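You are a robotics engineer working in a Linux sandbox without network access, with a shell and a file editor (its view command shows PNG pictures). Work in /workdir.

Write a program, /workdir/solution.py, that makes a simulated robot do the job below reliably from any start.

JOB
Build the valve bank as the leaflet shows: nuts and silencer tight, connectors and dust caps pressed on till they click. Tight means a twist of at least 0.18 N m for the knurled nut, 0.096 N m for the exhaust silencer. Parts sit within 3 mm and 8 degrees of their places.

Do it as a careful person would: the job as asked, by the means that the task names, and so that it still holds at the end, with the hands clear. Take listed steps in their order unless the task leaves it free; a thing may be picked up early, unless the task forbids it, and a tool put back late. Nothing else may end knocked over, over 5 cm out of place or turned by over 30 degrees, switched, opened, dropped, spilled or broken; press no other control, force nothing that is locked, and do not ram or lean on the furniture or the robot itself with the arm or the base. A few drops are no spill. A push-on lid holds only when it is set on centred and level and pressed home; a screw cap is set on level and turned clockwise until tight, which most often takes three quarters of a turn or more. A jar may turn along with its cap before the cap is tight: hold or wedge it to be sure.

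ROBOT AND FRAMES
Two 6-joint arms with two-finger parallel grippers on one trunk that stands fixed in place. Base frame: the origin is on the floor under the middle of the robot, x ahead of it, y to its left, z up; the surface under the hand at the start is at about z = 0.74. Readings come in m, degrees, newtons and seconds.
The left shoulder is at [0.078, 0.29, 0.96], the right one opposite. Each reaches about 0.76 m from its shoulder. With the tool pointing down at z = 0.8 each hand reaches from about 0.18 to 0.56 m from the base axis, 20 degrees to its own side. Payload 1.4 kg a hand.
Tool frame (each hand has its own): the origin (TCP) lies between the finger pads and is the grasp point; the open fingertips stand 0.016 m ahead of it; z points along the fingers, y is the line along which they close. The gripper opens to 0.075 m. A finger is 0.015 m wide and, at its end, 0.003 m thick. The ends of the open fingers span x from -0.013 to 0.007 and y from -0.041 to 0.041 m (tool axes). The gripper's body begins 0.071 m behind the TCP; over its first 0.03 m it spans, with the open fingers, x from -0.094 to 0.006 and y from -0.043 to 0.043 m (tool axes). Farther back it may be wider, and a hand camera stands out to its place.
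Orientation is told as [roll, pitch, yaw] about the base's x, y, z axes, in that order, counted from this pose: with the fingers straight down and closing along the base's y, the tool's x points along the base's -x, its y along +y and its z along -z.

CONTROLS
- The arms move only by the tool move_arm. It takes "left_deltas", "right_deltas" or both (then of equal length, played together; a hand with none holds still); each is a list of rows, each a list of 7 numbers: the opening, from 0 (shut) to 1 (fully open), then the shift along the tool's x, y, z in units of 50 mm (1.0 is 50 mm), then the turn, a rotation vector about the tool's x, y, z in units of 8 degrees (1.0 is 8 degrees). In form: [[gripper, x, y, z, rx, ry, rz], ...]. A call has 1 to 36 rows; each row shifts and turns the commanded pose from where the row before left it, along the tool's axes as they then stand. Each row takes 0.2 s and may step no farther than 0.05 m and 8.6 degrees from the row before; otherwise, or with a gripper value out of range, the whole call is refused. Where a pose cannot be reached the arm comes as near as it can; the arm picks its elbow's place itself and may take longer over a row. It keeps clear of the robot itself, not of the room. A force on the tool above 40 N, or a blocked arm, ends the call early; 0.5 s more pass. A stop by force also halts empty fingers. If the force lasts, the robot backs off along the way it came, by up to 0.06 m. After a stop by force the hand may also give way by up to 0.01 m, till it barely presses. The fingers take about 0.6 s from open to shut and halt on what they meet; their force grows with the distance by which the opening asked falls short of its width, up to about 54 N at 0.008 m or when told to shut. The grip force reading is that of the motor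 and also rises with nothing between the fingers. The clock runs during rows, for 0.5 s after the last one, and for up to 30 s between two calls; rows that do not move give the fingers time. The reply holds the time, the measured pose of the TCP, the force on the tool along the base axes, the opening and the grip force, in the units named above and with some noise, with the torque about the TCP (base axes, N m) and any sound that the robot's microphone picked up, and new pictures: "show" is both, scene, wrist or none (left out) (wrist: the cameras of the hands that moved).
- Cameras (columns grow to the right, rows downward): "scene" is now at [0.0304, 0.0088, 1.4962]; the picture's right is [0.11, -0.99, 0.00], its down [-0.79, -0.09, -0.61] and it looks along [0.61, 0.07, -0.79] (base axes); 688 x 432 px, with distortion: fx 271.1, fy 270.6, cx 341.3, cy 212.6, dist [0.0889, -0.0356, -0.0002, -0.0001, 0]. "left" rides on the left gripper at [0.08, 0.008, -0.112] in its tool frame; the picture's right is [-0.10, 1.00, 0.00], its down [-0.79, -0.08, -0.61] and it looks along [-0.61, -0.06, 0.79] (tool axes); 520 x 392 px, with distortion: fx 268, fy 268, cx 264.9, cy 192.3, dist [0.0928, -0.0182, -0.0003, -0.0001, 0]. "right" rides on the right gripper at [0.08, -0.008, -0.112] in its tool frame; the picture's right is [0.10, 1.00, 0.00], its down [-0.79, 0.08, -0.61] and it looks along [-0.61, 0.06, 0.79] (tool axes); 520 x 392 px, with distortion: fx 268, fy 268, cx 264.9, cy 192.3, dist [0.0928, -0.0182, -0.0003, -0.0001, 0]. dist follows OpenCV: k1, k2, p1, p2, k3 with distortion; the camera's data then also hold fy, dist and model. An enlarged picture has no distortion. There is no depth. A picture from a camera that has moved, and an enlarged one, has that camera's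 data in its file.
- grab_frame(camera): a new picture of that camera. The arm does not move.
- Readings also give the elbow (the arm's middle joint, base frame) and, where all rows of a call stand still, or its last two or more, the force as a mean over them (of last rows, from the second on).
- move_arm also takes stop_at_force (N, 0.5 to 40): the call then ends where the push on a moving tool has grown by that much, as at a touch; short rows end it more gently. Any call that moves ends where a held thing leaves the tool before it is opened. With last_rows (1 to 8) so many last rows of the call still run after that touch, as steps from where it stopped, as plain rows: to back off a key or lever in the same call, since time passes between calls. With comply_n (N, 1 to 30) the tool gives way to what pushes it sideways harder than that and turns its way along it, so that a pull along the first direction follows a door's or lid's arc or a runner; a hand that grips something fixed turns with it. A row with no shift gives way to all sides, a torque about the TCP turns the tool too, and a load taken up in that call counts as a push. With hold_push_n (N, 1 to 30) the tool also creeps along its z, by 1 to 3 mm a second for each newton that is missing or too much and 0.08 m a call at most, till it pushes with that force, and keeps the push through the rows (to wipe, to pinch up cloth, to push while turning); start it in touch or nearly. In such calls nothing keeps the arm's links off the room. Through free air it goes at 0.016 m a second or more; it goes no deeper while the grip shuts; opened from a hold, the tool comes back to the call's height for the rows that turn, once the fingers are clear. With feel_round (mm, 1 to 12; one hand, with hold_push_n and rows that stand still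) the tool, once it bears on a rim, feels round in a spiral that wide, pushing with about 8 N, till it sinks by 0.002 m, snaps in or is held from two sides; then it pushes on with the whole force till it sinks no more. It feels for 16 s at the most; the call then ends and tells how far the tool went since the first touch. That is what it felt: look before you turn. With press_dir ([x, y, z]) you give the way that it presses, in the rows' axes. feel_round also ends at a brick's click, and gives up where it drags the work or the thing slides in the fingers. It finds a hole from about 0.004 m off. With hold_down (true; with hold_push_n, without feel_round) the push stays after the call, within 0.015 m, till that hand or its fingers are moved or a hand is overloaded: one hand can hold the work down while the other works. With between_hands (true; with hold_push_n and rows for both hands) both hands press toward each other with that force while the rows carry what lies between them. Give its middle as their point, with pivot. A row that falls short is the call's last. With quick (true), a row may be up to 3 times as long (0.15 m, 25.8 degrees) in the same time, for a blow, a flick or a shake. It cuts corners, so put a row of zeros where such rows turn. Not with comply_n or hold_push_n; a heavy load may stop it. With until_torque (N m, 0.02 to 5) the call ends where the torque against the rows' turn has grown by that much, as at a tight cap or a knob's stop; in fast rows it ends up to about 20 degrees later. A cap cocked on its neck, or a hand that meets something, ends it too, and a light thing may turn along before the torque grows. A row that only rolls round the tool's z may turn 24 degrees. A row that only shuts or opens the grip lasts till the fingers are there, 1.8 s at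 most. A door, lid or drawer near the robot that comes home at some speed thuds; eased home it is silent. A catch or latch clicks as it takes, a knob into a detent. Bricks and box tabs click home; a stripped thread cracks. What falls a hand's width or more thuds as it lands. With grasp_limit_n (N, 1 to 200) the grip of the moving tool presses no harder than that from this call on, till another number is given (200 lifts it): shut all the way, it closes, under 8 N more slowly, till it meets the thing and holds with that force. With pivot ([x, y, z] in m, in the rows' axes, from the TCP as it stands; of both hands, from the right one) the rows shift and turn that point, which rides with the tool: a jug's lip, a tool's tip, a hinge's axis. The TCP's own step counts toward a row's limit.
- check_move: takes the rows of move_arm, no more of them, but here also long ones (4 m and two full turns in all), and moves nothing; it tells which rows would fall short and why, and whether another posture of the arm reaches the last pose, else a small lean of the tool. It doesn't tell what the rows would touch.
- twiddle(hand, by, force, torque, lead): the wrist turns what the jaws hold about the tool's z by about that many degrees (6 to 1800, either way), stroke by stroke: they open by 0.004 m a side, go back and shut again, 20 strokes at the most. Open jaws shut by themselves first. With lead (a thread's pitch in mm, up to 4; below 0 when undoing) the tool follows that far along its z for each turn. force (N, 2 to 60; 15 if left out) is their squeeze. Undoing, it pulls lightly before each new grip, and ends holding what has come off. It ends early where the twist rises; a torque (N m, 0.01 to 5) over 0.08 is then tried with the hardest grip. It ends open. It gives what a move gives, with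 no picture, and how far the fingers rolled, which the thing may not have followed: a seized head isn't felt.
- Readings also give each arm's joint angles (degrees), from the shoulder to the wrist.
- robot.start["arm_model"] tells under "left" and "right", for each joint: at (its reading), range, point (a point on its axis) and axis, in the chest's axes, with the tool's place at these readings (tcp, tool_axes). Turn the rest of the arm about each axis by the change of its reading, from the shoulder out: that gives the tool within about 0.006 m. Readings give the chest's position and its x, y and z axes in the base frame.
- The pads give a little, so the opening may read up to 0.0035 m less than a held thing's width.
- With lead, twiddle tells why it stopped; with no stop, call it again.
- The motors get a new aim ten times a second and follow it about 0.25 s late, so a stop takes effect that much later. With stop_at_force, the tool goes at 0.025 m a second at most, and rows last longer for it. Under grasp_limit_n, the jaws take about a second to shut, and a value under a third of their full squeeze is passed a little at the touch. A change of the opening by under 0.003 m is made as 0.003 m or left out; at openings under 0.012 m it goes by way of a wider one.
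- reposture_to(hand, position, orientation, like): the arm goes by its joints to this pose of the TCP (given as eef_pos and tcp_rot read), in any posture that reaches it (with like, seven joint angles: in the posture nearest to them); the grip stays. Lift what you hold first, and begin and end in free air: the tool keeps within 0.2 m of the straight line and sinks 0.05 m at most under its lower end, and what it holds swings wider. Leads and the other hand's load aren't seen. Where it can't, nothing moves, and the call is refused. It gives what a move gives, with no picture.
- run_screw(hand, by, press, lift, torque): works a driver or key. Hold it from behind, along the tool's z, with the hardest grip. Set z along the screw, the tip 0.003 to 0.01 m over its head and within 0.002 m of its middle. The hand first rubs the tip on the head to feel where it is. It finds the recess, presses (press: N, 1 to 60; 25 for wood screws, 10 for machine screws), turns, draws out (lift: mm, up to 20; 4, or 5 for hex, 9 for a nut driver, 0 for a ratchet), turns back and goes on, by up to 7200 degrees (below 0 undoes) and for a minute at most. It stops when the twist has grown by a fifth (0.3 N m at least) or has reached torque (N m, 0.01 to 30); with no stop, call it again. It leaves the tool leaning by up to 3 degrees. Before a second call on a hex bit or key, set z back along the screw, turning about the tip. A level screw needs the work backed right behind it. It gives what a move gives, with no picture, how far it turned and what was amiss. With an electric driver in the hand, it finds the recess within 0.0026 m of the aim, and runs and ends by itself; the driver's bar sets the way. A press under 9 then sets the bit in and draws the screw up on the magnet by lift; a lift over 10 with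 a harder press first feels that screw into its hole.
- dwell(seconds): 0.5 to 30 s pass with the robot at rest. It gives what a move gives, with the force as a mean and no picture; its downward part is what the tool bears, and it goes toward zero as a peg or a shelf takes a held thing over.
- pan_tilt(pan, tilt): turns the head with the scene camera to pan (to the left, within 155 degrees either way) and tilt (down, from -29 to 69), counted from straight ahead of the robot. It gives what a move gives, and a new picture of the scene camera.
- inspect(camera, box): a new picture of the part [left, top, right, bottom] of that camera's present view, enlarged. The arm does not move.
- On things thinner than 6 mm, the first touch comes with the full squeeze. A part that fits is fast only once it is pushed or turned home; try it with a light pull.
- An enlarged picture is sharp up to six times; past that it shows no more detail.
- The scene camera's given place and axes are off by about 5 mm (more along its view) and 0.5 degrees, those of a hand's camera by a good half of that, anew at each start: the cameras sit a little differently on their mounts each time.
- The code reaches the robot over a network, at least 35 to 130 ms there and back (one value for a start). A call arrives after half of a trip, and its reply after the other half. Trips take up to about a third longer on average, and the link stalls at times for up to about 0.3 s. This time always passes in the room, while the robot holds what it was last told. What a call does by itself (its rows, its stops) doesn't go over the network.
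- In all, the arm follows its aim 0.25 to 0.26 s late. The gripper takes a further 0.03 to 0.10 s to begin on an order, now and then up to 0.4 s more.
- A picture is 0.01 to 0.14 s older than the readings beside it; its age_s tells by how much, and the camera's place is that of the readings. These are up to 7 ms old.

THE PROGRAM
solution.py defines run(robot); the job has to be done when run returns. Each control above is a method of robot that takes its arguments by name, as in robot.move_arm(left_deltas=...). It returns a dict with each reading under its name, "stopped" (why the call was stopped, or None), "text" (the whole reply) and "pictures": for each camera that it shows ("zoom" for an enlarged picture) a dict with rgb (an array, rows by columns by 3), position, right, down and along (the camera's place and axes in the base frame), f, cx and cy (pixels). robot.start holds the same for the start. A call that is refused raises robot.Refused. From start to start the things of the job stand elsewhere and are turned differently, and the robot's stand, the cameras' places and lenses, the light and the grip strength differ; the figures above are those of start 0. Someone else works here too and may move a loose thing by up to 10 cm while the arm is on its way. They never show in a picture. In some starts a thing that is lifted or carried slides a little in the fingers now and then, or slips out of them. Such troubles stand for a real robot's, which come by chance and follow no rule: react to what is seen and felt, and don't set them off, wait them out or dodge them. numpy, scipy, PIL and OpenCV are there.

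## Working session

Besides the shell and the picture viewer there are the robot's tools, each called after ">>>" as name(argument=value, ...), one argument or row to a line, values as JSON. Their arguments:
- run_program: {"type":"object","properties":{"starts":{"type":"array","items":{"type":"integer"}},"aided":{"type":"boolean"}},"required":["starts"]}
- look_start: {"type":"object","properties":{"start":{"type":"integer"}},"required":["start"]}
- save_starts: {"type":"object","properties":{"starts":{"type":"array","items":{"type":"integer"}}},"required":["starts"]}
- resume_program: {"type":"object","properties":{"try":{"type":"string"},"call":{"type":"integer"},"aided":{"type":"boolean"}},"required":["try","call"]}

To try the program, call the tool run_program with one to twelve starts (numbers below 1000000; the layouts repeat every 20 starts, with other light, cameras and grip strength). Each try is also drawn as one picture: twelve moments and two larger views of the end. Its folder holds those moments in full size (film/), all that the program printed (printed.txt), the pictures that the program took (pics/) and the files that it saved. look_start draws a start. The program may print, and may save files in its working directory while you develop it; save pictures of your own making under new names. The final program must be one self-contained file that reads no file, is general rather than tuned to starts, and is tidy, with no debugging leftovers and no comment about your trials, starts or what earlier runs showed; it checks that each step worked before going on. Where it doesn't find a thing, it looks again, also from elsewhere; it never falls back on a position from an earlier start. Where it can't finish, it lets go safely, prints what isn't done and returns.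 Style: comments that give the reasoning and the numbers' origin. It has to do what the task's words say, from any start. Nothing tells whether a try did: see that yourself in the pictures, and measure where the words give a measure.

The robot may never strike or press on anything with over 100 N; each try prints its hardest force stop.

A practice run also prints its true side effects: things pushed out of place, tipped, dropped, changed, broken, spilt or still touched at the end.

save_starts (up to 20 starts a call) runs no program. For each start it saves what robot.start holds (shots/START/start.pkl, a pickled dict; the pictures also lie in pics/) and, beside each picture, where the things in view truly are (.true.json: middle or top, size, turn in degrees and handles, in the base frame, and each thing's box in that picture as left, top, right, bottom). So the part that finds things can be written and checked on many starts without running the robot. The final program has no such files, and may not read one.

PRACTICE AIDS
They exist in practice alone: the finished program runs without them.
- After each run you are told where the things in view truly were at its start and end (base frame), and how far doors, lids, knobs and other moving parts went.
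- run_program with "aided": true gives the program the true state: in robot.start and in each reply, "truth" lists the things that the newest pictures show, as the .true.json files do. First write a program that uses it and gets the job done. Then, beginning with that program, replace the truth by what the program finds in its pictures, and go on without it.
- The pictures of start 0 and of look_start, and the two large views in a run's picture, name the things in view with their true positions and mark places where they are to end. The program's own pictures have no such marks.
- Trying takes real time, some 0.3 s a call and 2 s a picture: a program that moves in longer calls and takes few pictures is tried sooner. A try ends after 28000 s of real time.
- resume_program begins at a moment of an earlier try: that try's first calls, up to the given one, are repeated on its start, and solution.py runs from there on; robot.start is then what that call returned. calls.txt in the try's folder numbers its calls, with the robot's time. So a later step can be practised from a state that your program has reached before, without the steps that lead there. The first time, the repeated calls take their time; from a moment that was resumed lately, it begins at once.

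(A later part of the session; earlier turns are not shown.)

```bash
cd /workdir; sed -n 270,350p src/60_job.py
```

```text
                  and not (part.kind is UNKNOWN and np.linalg.norm(part.at[:3, 3] - spot) < 2 * kind.width)]
        obstacles = self.obstacles()
        hand.opening = FULL_OPENING
        for yaw in heading(hand, suspect.at) + np.array([0, 50, -50]):
            views = [pose(spot + 75 * UP, hand_rot(yaw, tilt)) for tilt in range(5, 50, 10)]
            views = [view for view in views if awkwardness(hand, view, 10, FULL_OPENING, obstacles) < 8]
            if not views:
                continue
            hand.move(*flight(hand, views[0]), step=40)
            picture = hand.picture(spot + kind.height / 3 * UP, 2 * kind.height + 70)
            back = inverse(hand.camera)
            blockers = [(part.kind.rough, back @ part.at, 0.5) for part in others if np.linalg.norm(part.at[:3, 3] - spot) < 110]
            fit = identify(picture, kind, back, spot, hand.blockers() + [(self.built(), back @ self.bank, -1.0)] + blockers)
            seen = hand.camera @ fit.at
            log("  examine p%d" % self.robot.pics, kind.name, spot, round(fit.share, 2), fit.count, seen[:3, 3], "up", seen[2, :3], "yaw %.0f" % yaw_of(seen))  #D
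            checkpoint("ex%d" % self.robot.pics, self.robot, (self, hand, kind, spot, others))  #D
            if fit.merit() > 0.62:
                self.loose = others + [Part(kind, seen, strayed=True)]
                return self.loose[-1]
        return None

    def retrieve(self, step):
        """Find a part that has been dropped or moved, and regrasp it till it can be fetched. Returns as choose does."""
        kind = step.kind
        sources = [part for part in reversed(self.taken) if part.kind is kind][:2]
        suspects = [part for part in self.loose if part.kind in (kind, UNKNOWN)]
        suspects.sort(key=lambda part: (part.kind is UNKNOWN, min([np.linalg.norm((part.at - old.at)[:3, 3]) for old in sources] + [999])))
        for suspect in suspects[:4] + sources:      # what the head can't see lies, most likely, where it was lifted
            hand = self.hands[0 if suspect.at[1, 3] > 0 else 1]
            self.call_up(hand)
            part = self.examine(hand, kind, suspect)
            if part:
                break
        else:
            raise Mishap(f"no {kind.name} is found")
        for _ in range(6):
            way = lean_of(part.at) < 12 and self.choose(step, [part])
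            if way:
                return way
            cost, at, hold, width = best_regrasp(hand, part, self.obstacles(without=part), self.tried)
            if hold is None:
                raise Mishap(f"the {kind.name} can't be gripped where it lies")
            log("  regrasp %.1f w %.0f" % (cost, width), "fingers", (at @ hold)[:3, 2])  #D
            self.tried.append((at @ hold)[:3, :3])
            self.pick_up(hand, part, at, hold, width, width + 10)
            self.tried.pop()
            part = self.examine(hand, kind, self.set_down(hand))
            if not part:
                raise Mishap(f"the {kind.name} has rolled away")
        raise Mishap(f"the {kind.name} won't stand up")

    # ---- setting it on

    @staticmethod
    def tool_for(hand, seat, height):
        return raised(seat, height) @ inverse(hand.load.at)

    @staticmethod
    def offset(hand, seat):
        """Where the held part is from its seat, along the room's axes."""
        return (hand.tool @ hand.load.at)[:3, 3] - seat[:3, 3]

    def reachable_seat(self, hand, step):
        """The seat to take the held part to; a part that has slid too far for any is set down."""
        cost, seat = self.best_seat(hand, step, inverse(hand.load.at), self.obstacles())
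        if cost == math.inf:
            step.hand = None
            self.set_down(hand)
            raise Mishap(f"the {step.kind.name} can't be set on as it lies in the fingers")
        return seat

    def set_on(self, hand, step):
        """Take the held part over its seat, look from there, and lower it past its gates."""
        seat = self.reachable_seat(hand, step)
        over = self.tool_for(hand, seat, max(step.gates[0] + 12, step.kind.stand + CLEAR_Z + 10 - seat[2, 3]))
        hand.move(*flight(hand, over), step=35)
        self.look_at_bank(hand)
        hand.clicked = False
        for _ in range(2):
            hand.move(self.tool_for(hand, seat, step.gates[0] + 10), step=20)
            if not self.look_at_bank(hand):
```

```bash
cd /workdir; cat src/50_hand.py src/55_plan.py
```

```text
# ---------------------------------------------------------------- an arm and its hand

class Mishap(Exception):
    """A step went wrong in a way that another try may mend."""


def skew(v):
    return np.array([[0, -v[2], v[1]], [v[2], 0, -v[0]], [-v[1], v[0], 0]])


def hand_rot(yaw, tilt):
    """Tool axes with the fingers leaning outward by tilt degrees, in the direction yaw."""
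    return yawed(yaw) @ turn((0, -math.radians(tilt), 0)) @ TOOL_DOWN


class Chain:
    """The arm's kinematics, from robot.start["arm_model"]; the third entry there is no joint."""

    JOINTS = [0, 1, 3, 4, 5, 6]

    def __init__(self, model, chest):
        self.home = np.radians(model["at"])[self.JOINTS]
        self.limits = np.radians(model["range"])[self.JOINTS]
        self.points = carry(chest, 1000 * np.array(model["point"])[self.JOINTS])
        self.axes = unit(np.array(model["axis"])[self.JOINTS]) @ chest[:3, :3].T
        self.tool = chest @ pose(1000 * np.array(model["tcp"]), tidy_rot(np.array(model["tool_axes"]).T))

    def forward(self, q):
        """The tool's pose and its Jacobian."""
        frame, points, axes = np.eye(4), [], []
        for point, axis, angle in zip(self.points, self.axes, q - self.home):
            points.append(carry(frame, point))
            axes.append(frame[:3, :3] @ axis)
            rot = turn(axis * angle)
            frame = frame @ pose(point - rot @ point, rot)
        tool = frame @ self.tool
        return tool, np.vstack([np.cross(axes, tool[:3, 3] - np.array(points)).T, np.transpose(axes)])

    def solve(self, target, q):
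        """Joint angles for a tool pose, from a first guess, and the mm by which they miss it."""
        scale = np.array([1, 1, 1, 200, 200, 200.0])
        for _ in range(40):
            tool, jacobian = self.forward(q)
            miss, jacobian = scale * gap(tool, target), scale[:, None] * jacobian
            if np.linalg.norm(miss) < 0.02:
                break
            step = np.linalg.solve(jacobian.T @ jacobian + 10 * np.eye(6), jacobian.T @ miss)
            q = np.clip(q + step * min(1, 0.3 / np.abs(step).max()), *self.limits.T)
        return q, float(np.linalg.norm(miss))

    def slack(self, target, q):
        """Degrees left before the elbow is straight or a wrist joint is at its end; below 0 out of reach."""
        q, miss = self.solve(target, q)
        q = np.degrees(q)
        return -miss if miss > 0.5 else min(q[2] - 12, 2 * (88 - abs(q[3])), 2 * (88 - abs(q[4] - 90)), 118 - abs(q[5]))


class PoseError:
    """Kalman filter for the step from the tool's read pose to its true one, fed by the hand's pictures.

    The step is linear in: an offset of each joint, an offset of the whole arm, the sag of the three
    pitch joints, the play in the base joint, a smooth rest (random waves over the joint angles) and
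    a passing rest that is forgotten as the arm moves on. The sizes are those seen when the hands'
    cameras were located on the bank from a few dozen poses.
    """

    PLAY = math.radians(0.14)
    PASSING = np.array([0.5, 0.5, 0.6, 0.002, 0.002, 0.0015])

    def __init__(self, chain):
        self.chain = chain
        random = np.random.default_rng(0)
        self.waves = random.normal(size=(24, 6)) / 0.6
        self.phases = random.uniform(0, 2 * np.pi, 24)
        self.state = np.zeros(6 + 6 + 4 + 3 + 1 + 6 * 24)
        self.covariance = np.eye(len(self.state))
        self.state[19] = 2.5                # the play is scaled so that its usual size is 2.5 deviations
        self.joints, self.play = chain.home, 0.0

    def play_at(self, q):
        """The base joint's link lags its motor: -1 to 1 across the play."""
        return float(np.clip(self.play - (q[0] - self.joints[0]) / self.PLAY, -1, 1))

    def kept(self, q):
        return math.exp(-np.abs(q - self.joints).max() / math.radians(25))

    def features(self, q):
        tool, jacobian = self.chain.forward(q)
        arm = tool[:3, 3] - (490, 0, BLOCK_Z)
        whole = np.c_[np.eye(6, 3) * 5, np.r_[np.cross(UP, arm), UP] * 0.01]
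        lever = np.abs(jacobian[2, 1:4]) / (450, 250, 150)      # the load's lever on each pitch joint
        waves = np.cos(self.waves @ q + self.phases) / math.sqrt(12)
        return np.c_[np.diag(self.PASSING) * self.kept(q), jacobian * math.radians(2.2), whole,
                     jacobian[:, 1:4] * lever * math.radians(1.0), jacobian[:, 0] * self.play_at(q) * self.PLAY / 2.5,
                     np.kron(waves, np.diag([1, 1, 1, 0.002, 0.002, 0.002]))]

    def at(self, q):
        return self.features(q) @ self.state

    def moved(self, q, forget=0.0):
        kept = self.kept(q) * (1 - forget)
        self.state[:6] *= kept
        self.covariance[:6] *= kept
        self.covariance[:, :6] *= kept
        self.covariance[:6, :6] += (1 - kept ** 2) * np.eye(6)
        self.play, self.joints = self.play_at(q), q

    def learn(self, link, before, after, step):
        """Take in a fit that moved link @ state by step and shrank its covariance from before to after."""
        gain = self.covariance @ link.T @ np.linalg.inv(before)
        self.state = self.state + gain @ step
        self.covariance = self.covariance - gain @ (before - after) @ gain.T


class Hand:
    """Moves are given as true poses of the tool; the pose error is taken off before they are sent."""

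    # From pressing a fingertip on the block: the joints' stiffness (N mm per radian), and the
    # share of the way to the aim by which the readings run ahead of the links.
    STIFFNESS = np.array([80.0, 80, 80, 10, 10, 10]) * 1000
    FLEX = 0.09

    def __init__(self, robot, side):
        self.robot, self.side = robot, side
        start = robot.start
        chest = pose(1000 * np.array(start["chest position"]), tidy_rot(np.array(start["chest axes"]).T))
        self.chain = Chain(start["arm_model"][side], chest)
        self.error = PoseError(self.chain)
        self.clicked = False
        self.take(start)
        self.aim = self.read
        self.opening = self.width
        self.load = None                    # the Part that the hand holds, in the tool's frame
        self.lens = Picture(start["pictures"][side])
        self.nominal_mount = inverse(self.lens.camera) @ self.read  # the tool in the camera's frame
        self.mount = self.nominal_mount
        # Up and out to the side, where it hides nothing from the head.
        self.home = pose((285, math.copysign(460, self.chain.points[0, 1]), 1003), hand_rot(0, 12))

    # ---- readings

    def take(self, reply):
        key = self.side + "_"
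        if key + "eef_pos" not in reply:
            return reply
        rot = Rotation.from_euler("xyz", reply[key + "tcp_rot"], degrees=True).as_matrix() @ TOOL_DOWN
        self.set_read(pose(1000 * np.array(reply[key + "eef_pos"]), rot))
        self.width = 1000 * reply[key + "grip_width"]
        self.force = np.array(reply[key + "contact_force"])
        self.torque = np.array(reply[key + "ft_torque"])
        self.stopped = reply["stopped"]
        self.rest = None
        self.reply = reply
        return reply

    def set_read(self, read):
        self.read = read
        self.joints = self.chain.solve(read, self.error.joints)[0]
        self.error.moved(self.joints)

    @property
    def tool(self):
        return nudged(self.read, self.error.at(self.joints) - self.FLEX * gap(self.read, self.aim))

    @property
    def camera(self):
        return self.tool @ inverse(self.mount)

    @property
    def parked(self):
        return np.linalg.norm(gap(self.tool, self.home)[:3]) < 60

    def twist(self, point):
        """The torque (N m) that resists a clockwise turn about the vertical through a point of the room."""
        return self.torque[2] + np.cross(self.tool[:3, 3] - point, self.force)[2] / 1000

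    def reading_for(self, target):
        q, read = self.joints, nudged(target, -self.error.at(self.joints))
        for _ in range(2):
            q = self.chain.solve(read, q)[0]
            read = nudged(target, -self.error.at(q))
        return read

    def slack(self, target):
        q = self.chain.solve(target, self.chain.home)[0]
        return self.chain.slack(nudged(target, -self.error.at(q)), q)

    def leaning(self, read, point, push, twist=0.0):
        """The aim at which a tool held at this reading bears straight down with push (N) at a point of its own,
        and twists it clockwise (N m)."""
        q = self.chain.solve(read, self.joints)[0]
        tool, jacobian = self.chain.forward(q)
        force = -push * UP
        wrench = np.r_[force, np.cross(tool[:3, :3] @ point, force) - 1000 * twist * UP]
        return self.chain.forward(q + jacobian.T @ wrench / self.STIFFNESS)[0] if push else read

    # ---- moving

    def row(self, a, b):
        step = inverse(a) @ b
        return [float(v) for v in (min(self.opening / FULL_OPENING, 1), *step[:3, 3] / 50, *np.degrees(turn_vector(step[:3, :3])) / 8)]

    def send(self, aims, **options):
        """Play one row for each aim."""
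        for first in range(0, len(aims), 36):
            batch = aims[first:first + 36]
            rows = [self.row(a, b) for a, b in zip([self.aim] + batch, batch)]
            reply = self.take(self.robot.move_arm(**{self.side + "_deltas": rows}, **options))
            self.aim = batch[-1]
            self.clicked |= any(word in str(reply.get("heard")) for word in ("snap", "click"))
            if self.stopped or "out of reach" in reply["text"]:
                self.aim = self.read        # the robot's own aim starts again from about here
                raise Mishap(self.stopped or "a pose was out of reach")

    def renew_aim(self):
        """Set the robot's aim anew, in free air.

        Rows are steps from that aim, which can't be read. It is lost after a stop, and over some
        hundred calls it creeps millimetres away from the one reckoned here.
        """
        before = gap(self.read, self.aim)  #D
        angles = Rotation.from_matrix(self.aim[:3, :3] @ TOOL_DOWN).as_euler("xyz", degrees=True)
        try:
            self.take(self.robot.reposture_to(hand=self.side, position=(self.aim[:3, 3] / 1000).tolist(),
                                              orientation=angles.tolist(), like=list(self.reply[self.side + "_joint angles"])))
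        except self.robot.Refused as refusal:
            log("  REFUSED renew", refusal)  #D
            pass                            # the old aim still serves; the next renewal mends it
        log("  renew", g6(before), g6(gap(self.read, self.aim)))  #D

    @staticmethod
    def between(a, b, step, degrees=8.0):
        way = gap(a, b)
        count = max(1, math.ceil(np.linalg.norm(way[:3]) / step), math.ceil(np.degrees(np.linalg.norm(way[3:])) / degrees))
        return [nudged(a, way * k / count) for k in range(1, count + 1)]

    def move(self, *targets, step=30.0, **options):
        """Straight lines through the targets, easing into the last one."""
        aims = [self.aim]
        for target in targets:
            aims += self.between(aims[-1], self.reading_for(target), step)
        aims[-1:] = [nudged(aims[-2], share * gap(aims[-2], aims[-1])) for share in (0.6, 0.9, 1.0, 1.0)]
        self.send(aims[1:], **options)

    def settle(self, target, level=0.5, height=1.0, tries=8, point=FINGERTIP):
        """Correct the aim until a point of the tool is within these mm of where the target has it."""
        for _ in range(tries + 1):
            miss = carry(target, point) - carry(self.tool, point)
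            if math.hypot(*miss[:2]) < level and abs(miss[2]) < height:
                return True
            if _ < tries:
                aim = nudged(self.aim, 0.7 * gap(self.read, self.reading_for(target)))
                self.send(self.between(self.aim, aim, 10.0) + [aim])
        return False

    def grip(self, opening, **options):
        self.opening = opening
        self.send([self.aim] * 2, **options)

    def holds(self):
        """Whether the load is still there. The pads give by up to 3.5 mm."""
        if self.load and self.width < self.load.width - 4:
            self.load = None
        return self.load is not None

    def relax(self):
        """Take the aim back to where the hand is, so that it doesn't spring when it lets go."""
        for _ in range(2):
            if np.linalg.norm(gap(self.aim, self.read) * (1, 1, 1, 200, 200, 200)) > 5:
                self.send(self.between(self.aim, self.read, 15, 4) + [self.read])

    def rise(self, height):
        self.move(raised(self.tool, height / 3), raised(self.tool, height), step=12)

    def let_go(self):
        self.relax()
        self.load = None
        self.grip(self.width + 11)

    def wiggle(self, radius):
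        """Circle the aim. The joints' friction and give take up about half of the radius."""
        centre = self.aim
        angles = np.linspace(0, 4 * np.pi, 17)
        radii = radius * np.minimum(1, np.minimum(angles, 4 * np.pi - angles) / np.pi)
        self.send([nudged(centre, np.r_[r * math.cos(a), r * math.sin(a), 0, 0, 0, 0]) for r, a in zip(radii, angles)])
        log("    wiggle", radius)  #D

    # ---- looking

    def picture(self, point=None, span=None):
        """A picture of the hand's camera: the whole view, or span mm across round a point of the room."""
        if point is None:
            picture = Picture(self.take(self.robot.grab_frame(camera=self.side))["pictures"][self.side])
        else:
            box = self.lens.box_round(carry(inverse(self.camera), point), span)
            picture = Picture(self.take(self.robot.inspect(camera=self.side, box=box))["pictures"]["zoom"])
        # A picture comes without readings, but the camera's place in it tells how the arm has crept on.
        if self.rest is None:
            self.rest = inverse(picture.camera) @ self.read
        self.set_read(picture.camera @ self.rest)
        return picture

    def blockers(self, margin=1.0, load=True):
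        out = [(gripper_solids(round(self.width)), self.mount, margin)]
        if self.load and load:
            out.append((self.load.kind.rough, self.mount @ self.load.at, margin))
        return out

    def calibrate(self):
        """Find where the camera sits on its mount, from the outline of the open fingers."""
        pictures = [self.picture(), self.picture(carry(self.tool, (-5, 0, -8)), 130)]
        outline = finger_outline()
        start = pose(slide_onto(pictures[0], outline, self.nominal_mount, 8)[:3, 3], self.nominal_mount[:3, :3])
        self.mount = fit_shape(pictures, outline, start, self.nominal_mount, spread(2.5, 0.25), reaches=(8, 6, 4, 3, 2, 2)).at

    def sight(self, picture, shape, where, doubt=None, others=(), least=0.5):
        """Fit a shape that stands at about where (covariance doubt), learn from it, and return its pose.

        None if less than the least share of its edges is found.
        """
        camera = self.camera
        back = inverse(camera)
        prior = back @ where
        to_camera = np.kron(np.eye(2), back[:3, :3])
        lever = np.eye(6)
        lever[:3, 3:] = -skew(where[:3, 3] - self.read[:3, 3])
        link = -to_camera @ lever @ self.error.features(self.joints)
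        own = np.linalg.inv(spread(0.1, 0.04)) + (0 if doubt is None else doubt)
        before = link @ self.error.covariance @ link.T + to_camera @ own @ to_camera.T
        blockers = self.blockers() + [(other, back @ at, 0.5) for other, at in others]
        fit = search_shape(picture, shape, prior, before, blockers)
        self.last_fit = fit  #D
        if fit.merit() < least:
            return None
        self.error.learn(link, before, fit.covariance, gap(prior, fit.at))
        return self.camera @ fit.at


# ---------------------------------------------------------------- choosing how to hold a part
# With the fingers straight down the arms don't reach the bank, so they lean outward. A part keeps
# its lean in the fingers from the board to its seat, so one tilt has to suit both places.

TILTS = range(15, 55, 5)
CLEAR_Z = BLOCK_Z + TUBE_TOP        # the highest things on the bank


def grasp(kind, tilt):
    """The tool's pose in the frame of a part that it grips across y."""
    rot = hand_rot(0, tilt)
    return pose(kind.hold - rot @ FINGERTIP, rot)


def variants(kind, at):
    """The poses that this one can't be told from."""
    return [spun(at, yaw) for yaw in range(0, 360, kind.period or 10)]


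def awkwardness(hand, tool, rise, opening, obstacles):
    """0 for a tool pose that is reached with ease, as is the pose rise above it; infinite if out of the question.

    What lies lower than the fingertips is what the part itself stands on.
    """
    near = obstacles[(np.linalg.norm(obstacles - tool[:3, 3], axis=1) < 190) & (obstacles[:, 2] > carry(tool, FINGERTIP)[2] + 2)]
    points = np.vstack([carry(inverse(raised(tool, height)), near) for height in (0, rise / 4, rise / 2)])
    room = gripper_solids(round(opening), True).distance(points)
    slack = min(hand.slack(tool), hand.slack(raised(tool, rise))) if room > 0.5 else 0
    return max(0.0, 28 - slack) ** 2 / 30 + 3 * max(0.0, 4 - room) ** 2 if slack > 4 else math.inf


def best_variant(hand, kind, at, hold, rise, opening, obstacles, liked_yaw):
    """The variant of a part's pose that is easiest to reach with the tool at hold in its frame, as (cost, pose)."""
    best = (math.inf, at)
    for option in sorted(variants(kind, at), key=lambda option: abs(wrapped(yaw_of(option) - liked_yaw))):
        cost = 0.05 * abs(wrapped(yaw_of(option) - liked_yaw))
        if cost < min(best[0], 7):
            cost += awkwardness(hand, option @ hold, rise, opening, obstacles)
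            best = min(best, (cost, option), key=lambda entry: entry[0])
    return best


def heading(hand, at):
    """The yaw in which the arm reaches out to a pose."""
    return bearing(at[:3, 3] - hand.chain.points[0])


def easy_to_turn(hand, tool, opening, obstacles):
    """With the elbow bent by less than 40 degrees, the hand wanders by millimetres as it turns."""
    return awkwardness(hand, tool, 10, opening, obstacles) < 5 and hand.chain.solve(hand.reading_for(tool), hand.chain.home)[0][2] > math.radians(40)


def best_stroke(hand, kind, seat, opening, obstacles):
    """The longest easy clockwise stroke about a seat, as (tilt, first yaw, last yaw)."""
    best = (-math.inf, None)
    for tilt in TILTS:
        first = None
        for yaw in range(120, -130, -10):
            tool = pose(seat[:3, 3], yawed(yaw)) @ grasp(kind, tilt)
            if not easy_to_turn(hand, tool, opening, obstacles):
                first = None
                continue
            first = yaw if first is None else first
            merit = min(first - yaw, 140) - 1.5 * tilt - 0.1 * abs(min(first, yaw + 140) + yaw)
            best = max(best, (merit, (tilt, min(first, yaw + 140), yaw)), key=lambda entry: entry[0])
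    if best[1] is None:
        raise Mishap("there is no room to turn it")
    return best[1]


def lowest(hand, tool):
    """The height of the lowest point of the hand and its load, at this pose of the tool."""
    points = np.vstack([HAND_CORNERS, carry(hand.load.at, hand.load.kind.rough.points)]) if hand.load else HAND_CORNERS
    return carry(tool, points)[:, 2].min()


def aloft(hand, tool):
    """The pose over this one at which the hand and its load pass over everything, drawn in as far as reach demands."""
    out = raised(tool, max(0.0, CLEAR_Z + 22 - lowest(hand, tool)))     # a loaded arm hangs up to 10 mm low
    inward = unit((hand.chain.points[0] - out[:3, 3]) * (1, 1, 0))
    options = [nudged(out, np.r_[way * inward, 0, 0, 0]) for way in range(0, 100, 8)]
    return out if hand.slack(out) > 12 else max(options, key=lambda option: min(hand.slack(option), 12))


def flight(hand, target):
    """The poses up, across and down to a target; by way of an easy one where the wrist can't turn straight there."""
    a, b = aloft(hand, hand.tool), aloft(hand, target)
    if min(hand.slack(nudged(a, share * gap(a, b))) for share in (0.25, 0.5, 0.75)) > 3:
        return [a, b, target]
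    middle = nudged(a, gap(a, b) / 2)
    return [a, aloft(hand, pose(middle[:3, 3], hand_rot(heading(hand, middle), 20))), b, target]


# ---------------------------------------------------------------- standing a toppled part up
# The hand tilts by some 45 degrees either way before its body or camera meets the bench, so one
# regrasp turns a part by a quarter. It is set down before the bank, where the arms reach best.

def best_set_down(hand, load, obstacles):
    """The tool's pose that sets a load on the bench as near to standing as can be, as (cost, pose)."""
    side = np.sign(hand.chain.points[0, 1])
    spots = np.array([(x, y * side, TABLE_Z) for x, y in ((340, 60), (330, -10), (290, 140))])
    room = [np.linalg.norm((obstacles - spot)[:, :2], axis=1).min() for spot in spots]
    spot = spots[np.argmax(np.minimum(room, 70))]
    ahead = heading(hand, pose(spot))
    tilts = np.arange(-56, 57, 2)
    downward = np.c_[np.sin(np.radians(tilts)), 0 * tilts, np.cos(np.radians(tilts))]       # in the tool's frame
    points = carry(load.at, load.kind.rough.points)
    part_depth, hand_depth = (points @ downward.T).max(axis=0), (HAND_CORNERS @ downward.T).max(axis=0)
    options = []
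    for down in load.kind.rests:
        # A lean of 20 degrees or a drop of 4.5 mm is as bad as a quarter turn left to do.
        lean = np.degrees(np.arccos(np.clip(downward @ load.at[:3, :3] @ down, -1, 1)))
        costs = 20 * (1 + down[2]) + lean ** 2 / 20 + np.maximum(hand_depth - part_depth, 0) ** 2
        k = costs.argmin()
        for yaw in range(-90, 91, 30):
            rot = hand_rot(ahead + yaw, tilts[k])
            tool = pose(spot + max(part_depth[k], hand_depth[k]) * UP - (rot @ points.mean(axis=0)) * (1, 1, 0), rot)
            # The next grip comes from its top if it lies on its side, else from its front.
            axes = rot @ load.at[:3, :3]
            way_in = bearing(-axes[:, 2] if abs(down[2]) < 0.5 else axes[:, 0] if load.kind.period == 360 else rot[:, 2])
            options.append((costs[k] + 0.05 * abs(wrapped(way_in - ahead)), tool))
    best = (math.inf, None)
    for cost, tool in sorted(options, key=lambda option: option[0]):
        if cost < best[0]:
            best = min(best, (cost + awkwardness(hand, tool, 30, load.width + 11, obstacles), tool), key=lambda entry: entry[0])
    return best


def best_regrasp(hand, part, obstacles, tried):
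    """The grip on a strayed part that lets it be set down nearest to standing, as (cost, the turn of the
    part's pose to grip it by, the tool's pose in it, width). tried are the tool's axes in grips that have failed.
    """
    kind, best = part.kind, (math.inf, None, None, None)
    ground = carry(part.at, kind.rough.points)[:, 2].min()
    on_end = abs(part.at[2, 2]) > 0.8
    for at in variants(kind, part.at)[::1 if kind.period else 3] if on_end else [part.at]:
        for point, axis, width in kind.grips:
            for side, tilt in itertools.product((90, -90), (46, 30, 15, 0, -20, -30, -40)) if abs(at[2, axis]) < 0.45 else ():
                rot = hand_rot(bearing(at[:3, axis]) + side, tilt)
                tool = pose(carry(at, point) - rot @ PAD, rot)
                dip = ground + 1 - carry(tool, HAND_CORNERS)[:, 2].min()
                if dip > 2.5:
                    continue
                tool = raised(tool, max(dip, 0))
                cost = awkwardness(hand, tool, 30, width + 10, obstacles) + 15 * sum(np.trace(rot.T @ old) > 2.9 for old in tried)
                if cost < best[0]:
                    load = Part(kind, inverse(tool) @ at)
                    load.width = width
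                    cost += best_set_down(hand, load, obstacles)[0] + 0.03 * width + 0.02 * abs(tilt - 20)
                    best = min(best, (cost, at, inverse(at) @ tool, width), key=lambda entry: entry[0])
    return best
```

```bash
cd /workdir; cat src/00_head.py src/10_geom.py src/30_models.py; cat exp11.py exp12.py dbg.py
```

```text
"""Builds the valve bank."""

import functools
import itertools
import math

import cv2
import numpy as np
from scipy.spatial import ConvexHull, cKDTree
from scipy.spatial.transform import Rotation


# ---------------------------------------------------------------- poses
# Lengths are millimetres throughout; a pose is a 4 x 4 matrix.

UP = np.array([0.0, 0.0, 1.0])
TOOL_DOWN = np.diag([-1.0, 1.0, -1.0])      # tool axes at roll = pitch = yaw = 0


def unit(v):
    return v / np.linalg.norm(v, axis=-1, keepdims=True)


def turn(vector):
    """Rotation matrix of a rotation vector in radians."""
    return cv2.Rodrigues(np.asarray(vector, float))[0]


def turn_vector(rot):
    return Rotation.from_matrix(rot).as_rotvec()


def yawed(degrees):
    return turn(math.radians(degrees) * UP)


def pose(position=(0, 0, 0), rot=None):
    out = np.eye(4)
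    out[:3, 3] = position
    if rot is not None:
        out[:3, :3] = rot
    return out


def inverse(a):
    return pose(-a[:3, :3].T @ a[:3, 3], a[:3, :3].T)


def carry(a, points):
    """Points of the frame a, told in a's parent frame."""
    return np.asarray(points, float) @ a[:3, :3].T + a[:3, 3]


def nudged(a, step, about=None):
    """The pose shifted by step[:3] and turned by step[3:] about a point (its origin by default)."""
    about = a[:3, 3] if about is None else np.asarray(about, float)
    rot = turn(step[3:])
    return pose(about + rot @ (a[:3, 3] - about) + step[:3], rot @ a[:3, :3])


def raised(a, height):
    return pose(a[:3, 3] + height * UP, a[:3, :3])


def spun(a, degrees):
    """The pose turned about its own z."""
    return a @ pose(rot=yawed(degrees))


def gap(a, b):
    """The step that takes pose a to pose b."""
    return np.r_[b[:3, 3] - a[:3, 3], turn_vector(b[:3, :3] @ a[:3, :3].T)]


def tidy_rot(rot):
    u, _, v = np.linalg.svd(rot)
    return u @ v


def yaw_of(a):
    return math.degrees(math.atan2(a[1, 0] - a[0, 1], a[0, 0] + a[1, 1]))


def bearing(v):
    return math.degrees(math.atan2(v[1], v[0]))


def lean_of(a):
    """Degrees between the pose's z and the vertical."""
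    return math.degrees(math.acos(np.clip(a[2, 2], -1, 1)))


def wrapped(degrees, period=360.0):
    return (degrees + period / 2) % period - period / 2


# ---------------------------------------------------------------- the things
# Sizes were measured by fitting these shapes to close pictures from several sides.
# The bank's frame: origin on the block's top at the middle tube, x away from its label, y left.

TABLE_Z = 744.0
MAT_Z = 748.0
BLOCK_Z = 778.0
STATIONS = (72.0, 0.0, -72.0)       # y of the three tubes, from the left
TUBE_TOP = 71.0
NIPPLE_X, NIPPLE_TOP = -37.0, 14.0
EXHAUST = (-22.2, -123.9)
PLUG_X, PLUG_Z = 37.0, 30.0         # where a connector sits, in its coil's frame


def bank_shape(step):
    s = Shape(step)
    s.box(-60.25, 59.65, -179.4, 139.35, -34, -30.8, foot=False)
    # The block's edges are bevelled: in front its lower rim shows, at the back its upper one.
    s.loop(np.array([(-52.05, -148, -0.3), (-52.05, 108, -0.3), (29.6, 108, 0), (29.6, -148, 0)]))
    s.solid([(x, y, z) for y in (-148, 108) for x, z in ((-52.05, -0.3), (29.6, 0), (-52.05, -31), (29.6, -31))])
    s.circle(5.3, 0, *EXHAUST)
    for y in STATIONS:
        s.lathe([(4.96, 0), (4.96, 58.1)], 0, y)
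        s.lathe([(4.05, 58.7), (4.05, 69.8), (2.9, 70.9)], 0, y, foot=False)
        for side in (1, -1):
            s.lathe([(2, 0), (2, 19)], 10, y + side * 20.8, foot=False)
        s.prism(hexagon(17), [(0.85, 0), (3.9, 0), (4.85, 0.95)], NIPPLE_X, y)
        s.lathe([(5.95, 4.85), (5.95, 12.9), (4.95, 13.9)], NIPPLE_X, y, foot=False).circle(2.85, 13.9, NIPPLE_X, y)
    for side in (1, -1):            # the clamps only hide things
        s.solid([(x, -20 + side * y, z) for x in (-15, 15) for y in (120, 151) for z in (-0.5, 10)])
        s.solid([(x, -20 + side * y, z) for x in (-15, 15) for y in (127, 151) for z in (-31, 0)])
    return s


def washer_shape(step, radius, height, bore):
    profile = [(radius - 0.55, 0), (radius, 0.55), (radius, height - 0.62), (radius - 0.62, height)]
    return Shape(step).lathe(profile).circle(bore, height)


def cap_shape(step):
    return Shape(step).lathe([(8.45, 0), (9, 0.55), (9, 13.3), (8.28, 14)]).circle(9, 9.9).circle(9, 11.15)


def coil_shape(step):
    s = Shape(step).box(-18.1, 17.8, -18, 18, 0, 42).circle(5.25, 42).circle(10.5, 42)
    s.loop(np.array([(-18.2, y, z) for y, z in ((13.2, 10.1), (13.2, 32.55), (-13.2, 32.55), (-13.2, 10.1))]))
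    s.box(16, 49.8, -16.1, 16.1, 1.8, 30, 2.05)
    s.box(27.9, 46.1, -9.1, 9.1, 30, 34.8, foot=False)
    for y in (5, -5):
        s.box(32, 38, y - 0.5, y + 0.5, 34.8, 44, foot=False)
    return s.box(41.5, 42.5, -3, 3, 34.8, 44, foot=False)


def connector_shape(step):
    s = Shape(step).prism(square(28), [(0, 0), (15, 0)])
    s.prism([(45 * k, 18.95 if k % 2 else 14) for k in range(8)], [(16.2, 0), (28.85, 0)])
    top = np.array([(x, y, 30.05) for x, y in ((12.8, 12.8), (-12.8, 12.8), (-12.8, -12.8), (12.8, -12.8))])
    s.loop(top).solid(np.vstack([top, top * (1, 1, 0.5)])).circle(3.95, 30.4)
    gland = Shape(step).lathe([(7.5, 14), (7.5, 26)], foot=False)
    return s.add(gland, pose((0, 0, 17), turn((0, math.pi / 2, 0))))


def silencer_shape(step):
    """The origin is at the underside of the hexagon, two of whose flats face along y."""
    s = Shape(step).prism(hexagon(18.25, 30), [(0, 1), (1, 0), (8, 0), (9, 1)])
    return s.lathe([(7.97, 10), (6.2, 27.05), (5.2, 28.05)]).lathe([(4.9, -8), (4.9, 0)])


def holder_shape(step):
    return Shape(step).box(-14, 14, -14, 14, 0, 10)


FINGERTIP = np.array([5.5, 0.0, 16.0])      # the fingers' farthest corner, in the tool's frame
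PAD = np.array([1.0, 0.0, 12.0])            # as near the fingers' end as a grip holds at any tilt
# What comes lowest as the hand tilts: the fingers' two corners, and with 4 mm to spare the body's and the camera's.
HAND_CORNERS = np.array([FINGERTIP, (-6.9, 0, 12.8), (-97, 0, -68), (105, 0, -95)])
FULL_OPENING = 75.0


def finger_outline():
    """The outline of the fully open fingers, as the hand's camera sees it."""
    s = Shape(1.0)
    for side in (1, -1):
        for path in ([(7, 0, 13.7), (7, 2.8, 13.7)],
                     [(7, 2.2, 13.7), (7, 7.0, -12.9), (7, 22.6, -50.2)],
                     [(-6.85, 0, 12.75), (-17.45, 0, 0.75), (-38.6, 0, -32.2)]):
            path = (np.array(path) + (0, FULL_OPENING / 2, 0)) * (1, side, 1)
            for a, b in zip(path, path[1:]):
                s.line(a, b)
    return s


@functools.lru_cache(maxsize=None)
def gripper_solids(opening, with_camera=False):
    s = Shape().solid([(x, y, z) for x in (-94, 7) for y in (-75, 75) for z in (-60, -100)])
    if with_camera:
        s.solid([(x, y, z) for x in (0, 105) for y in (-32, 32) for z in (-95, -140)])
    sections = [(16, 5.5, 4, 2.3), (12.8, 7, -7, 2.6), (0.75, 7, -17.5, 4.8), (-13, 7, -27, 7.1), (-62, 7, -60, 31)]
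    for side in (1, -1):
        for part in (sections[:4], sections[3:]):
            s.solid([(x, side * (opening / 2 + y), z) for z, front, back, thick in part for x in (front, back) for y in (0, thick)])
    return s


def overturn(job,step,hand):
    kind=step.kind;seat=job.seat_of(step);tilt,first,last=best_stroke(hand,kind,seat,kind.width+14,job.obstacles())
    yaw=30+(wrapped(yaw_of(step.at)-30,60) if kind.period else 0);axis=pose(seat[:3,3]);at=spun(axis,yaw);hold=grasp(kind,tilt);hand.opening=kind.width+14
    hand.move(aloft(hand,hand.tool),aloft(hand,at@hold),raised(at@hold,30));hand.renew_aim();job.look_at_bank(hand)
    hand.move(at@hold,step=10);hand.settle(at@hold,1,1);hand.grip(0,grasp_limit_n=200);hand.load=Part(kind,inverse(hand.tool)@at)
    try:
        for y in np.arange(yaw-3,yaw-40,-3):
            a=hand.reading_for(job.tool_for(hand,spun(axis,y),0));hand.send(hand.between(hand.aim,a,10)+[a]);log('   over %.0f twist %.2f w %.1f'%(y,hand.twist(axis[:3,3]),hand.width))
    except Mishap as e: log(e)
    hand.let_go();hand.rise(30)
def go(robot,job,over=False,upto=None):
    for step in job.steps[:upto]:
        if step.at is None and (step.on is None or step.on.at is not None):
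            log('====',step.name,'[%d]'%robot.n,max(h.reply['clock'] for h in job.hands))
            job.do(step);checkpoint(step.name.replace(' ','_'),robot,job)
    if over:
        job.park(job.hands[0]);overturn(job,job.steps[0],job.hands[1]);overturn(job,job.steps[15],job.hands[1])
    job.park(*job.hands)
    print('undone',[s.name for s in job.steps[:upto] if s.at is None])
def run(robot):
    robot=Tap(robot);go(robot,Job(robot))
# ---- practice: let parts fall on purpose, to exercise the recovery
import zlib
def practice_drops(job,names,height=(35,110)):
    rng=np.random.default_rng(zlib.crc32(np.round(job.robot.start['left_eef_pos'],4).tobytes()))
    todo=set(names);fetch=Job.fetch
    def dropping(self,step):
        fetch(self,step)
        if step.name in todo:
            todo.discard(step.name);hand=step.hand;tool=hand.tool
            base=tool[:3,3]+np.r_[rng.uniform(-30,5),rng.uniform(-25,25),rng.uniform(*height)]
            for _ in range(200):
                t=pose(base,hand_rot(heading(hand,tool)+rng.uniform(-95,95),rng.uniform(-45,75)))
                turned=lean_of(t@hand.load.at)
                t=raised(t,max(0,MAT_Z+58-lowest(hand,t)))
                if hand.slack(t)>10 and turned>35 and min(hand.slack(nudged(t,s*gap(t,raised(tool,50)))) for s in(.25,.5,.75))>4: break
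            hand.move(raised(tool,50),t);log('PRACTICE DROP',step.name,'lean %.0f'%turned,t[:3,3])
            hand.opening=FULL_OPENING;hand.send([hand.aim]*5);hand.opening=0;hand.send([hand.aim]*5)
            raise Mishap('practice drop')
    Job.fetch=dropping
def run(robot):
    robot=Tap(robot);job=Job(robot)
    practice_drops(job,[s.name for s in job.steps])
    go(robot,job,upto=4)
# ---- development logging
import pickle as _pk, time as _time, copy as _copy
np.set_printoptions(suppress=True,precision=2,linewidth=200)
_LOG=open('log.txt','w')
def log(*a):
    print(*a,file=_LOG,flush=True)
def g6(v): return np.round(np.asarray(v)*[1,1,1,57.3,57.3,57.3],2)
def extra(r):
    keep=[l for l in r['text'].split('\n') if not any(l.startswith(k) for k in('clock','left_','right_','chest','head pan')) and 'allow a turn' not in l]
    return ' | '.join(keep)
class Tap:
    def __init__(s,robot,n=0):
        s.r=robot;s.n=n;s.start=robot.start;s.Refused=robot.Refused;s.pics=0;s.rec=open('calls.pkl','wb')
    def __getattr__(s,name):
        f=getattr(s.r,name)
        def call(**k):
            s.n+=1;r=f(**k)
            if r.get('pictures'): s.pics+=1
            _pk.dump((s.n,name,k,{a:b for a,b in r.items() if a!='pictures'}),s.rec);s.rec.flush()
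            if name not in('inspect','grab_frame','pan_tilt'):
                e=extra(r)
                if e.strip(' |'): log('   [%d]'%s.n,e[:300])
            return r
        return call
_AIMS=open('aims.pkl','wb')
_send=Hand.send
def _logged(self,aims,*a,**k):
    try: _send(self,aims,*a,**k)
    finally: _pk.dump((self.robot.n,self.side,aims[-1],self.read,self.joints,self.force,self.torque,self.width,self.tool),_AIMS);_AIMS.flush()
Hand.send=_logged
def checkpoint(name,robot,objs):
    class P(_pk.Pickler):
        def persistent_id(s,o):
            if o is robot: return 'robot'
            if isinstance(o,type) and globals().get(o.__name__) is o: return 'cls:'+o.__name__
            if isinstance(o,Kind): return 'kind:'+o.name
            if callable(o) and hasattr(o,'__name__') and globals().get(o.__name__) is o: return 'cls:'+o.__name__
    P(open('ck_%s.pkl'%name,'wb')).dump((robot.n,objs));open('cks.txt','a').write('%s %d\n'%(name,robot.n))
def restore(run,name,robot):
    class U(_pk.Unpickler):
        def persistent_load(s,i): return robot if i=='robot' else [k for k in KINDS if k.name==i[5:]][0] if i[:5]=='kind:' else globals()[i[4:]]
    import glob
    robot.n,objs=U(open(glob.glob('/workdir/runs/%s*/ck_%s.pkl'%(run,name))[0],'rb')).load()
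    return objs
```

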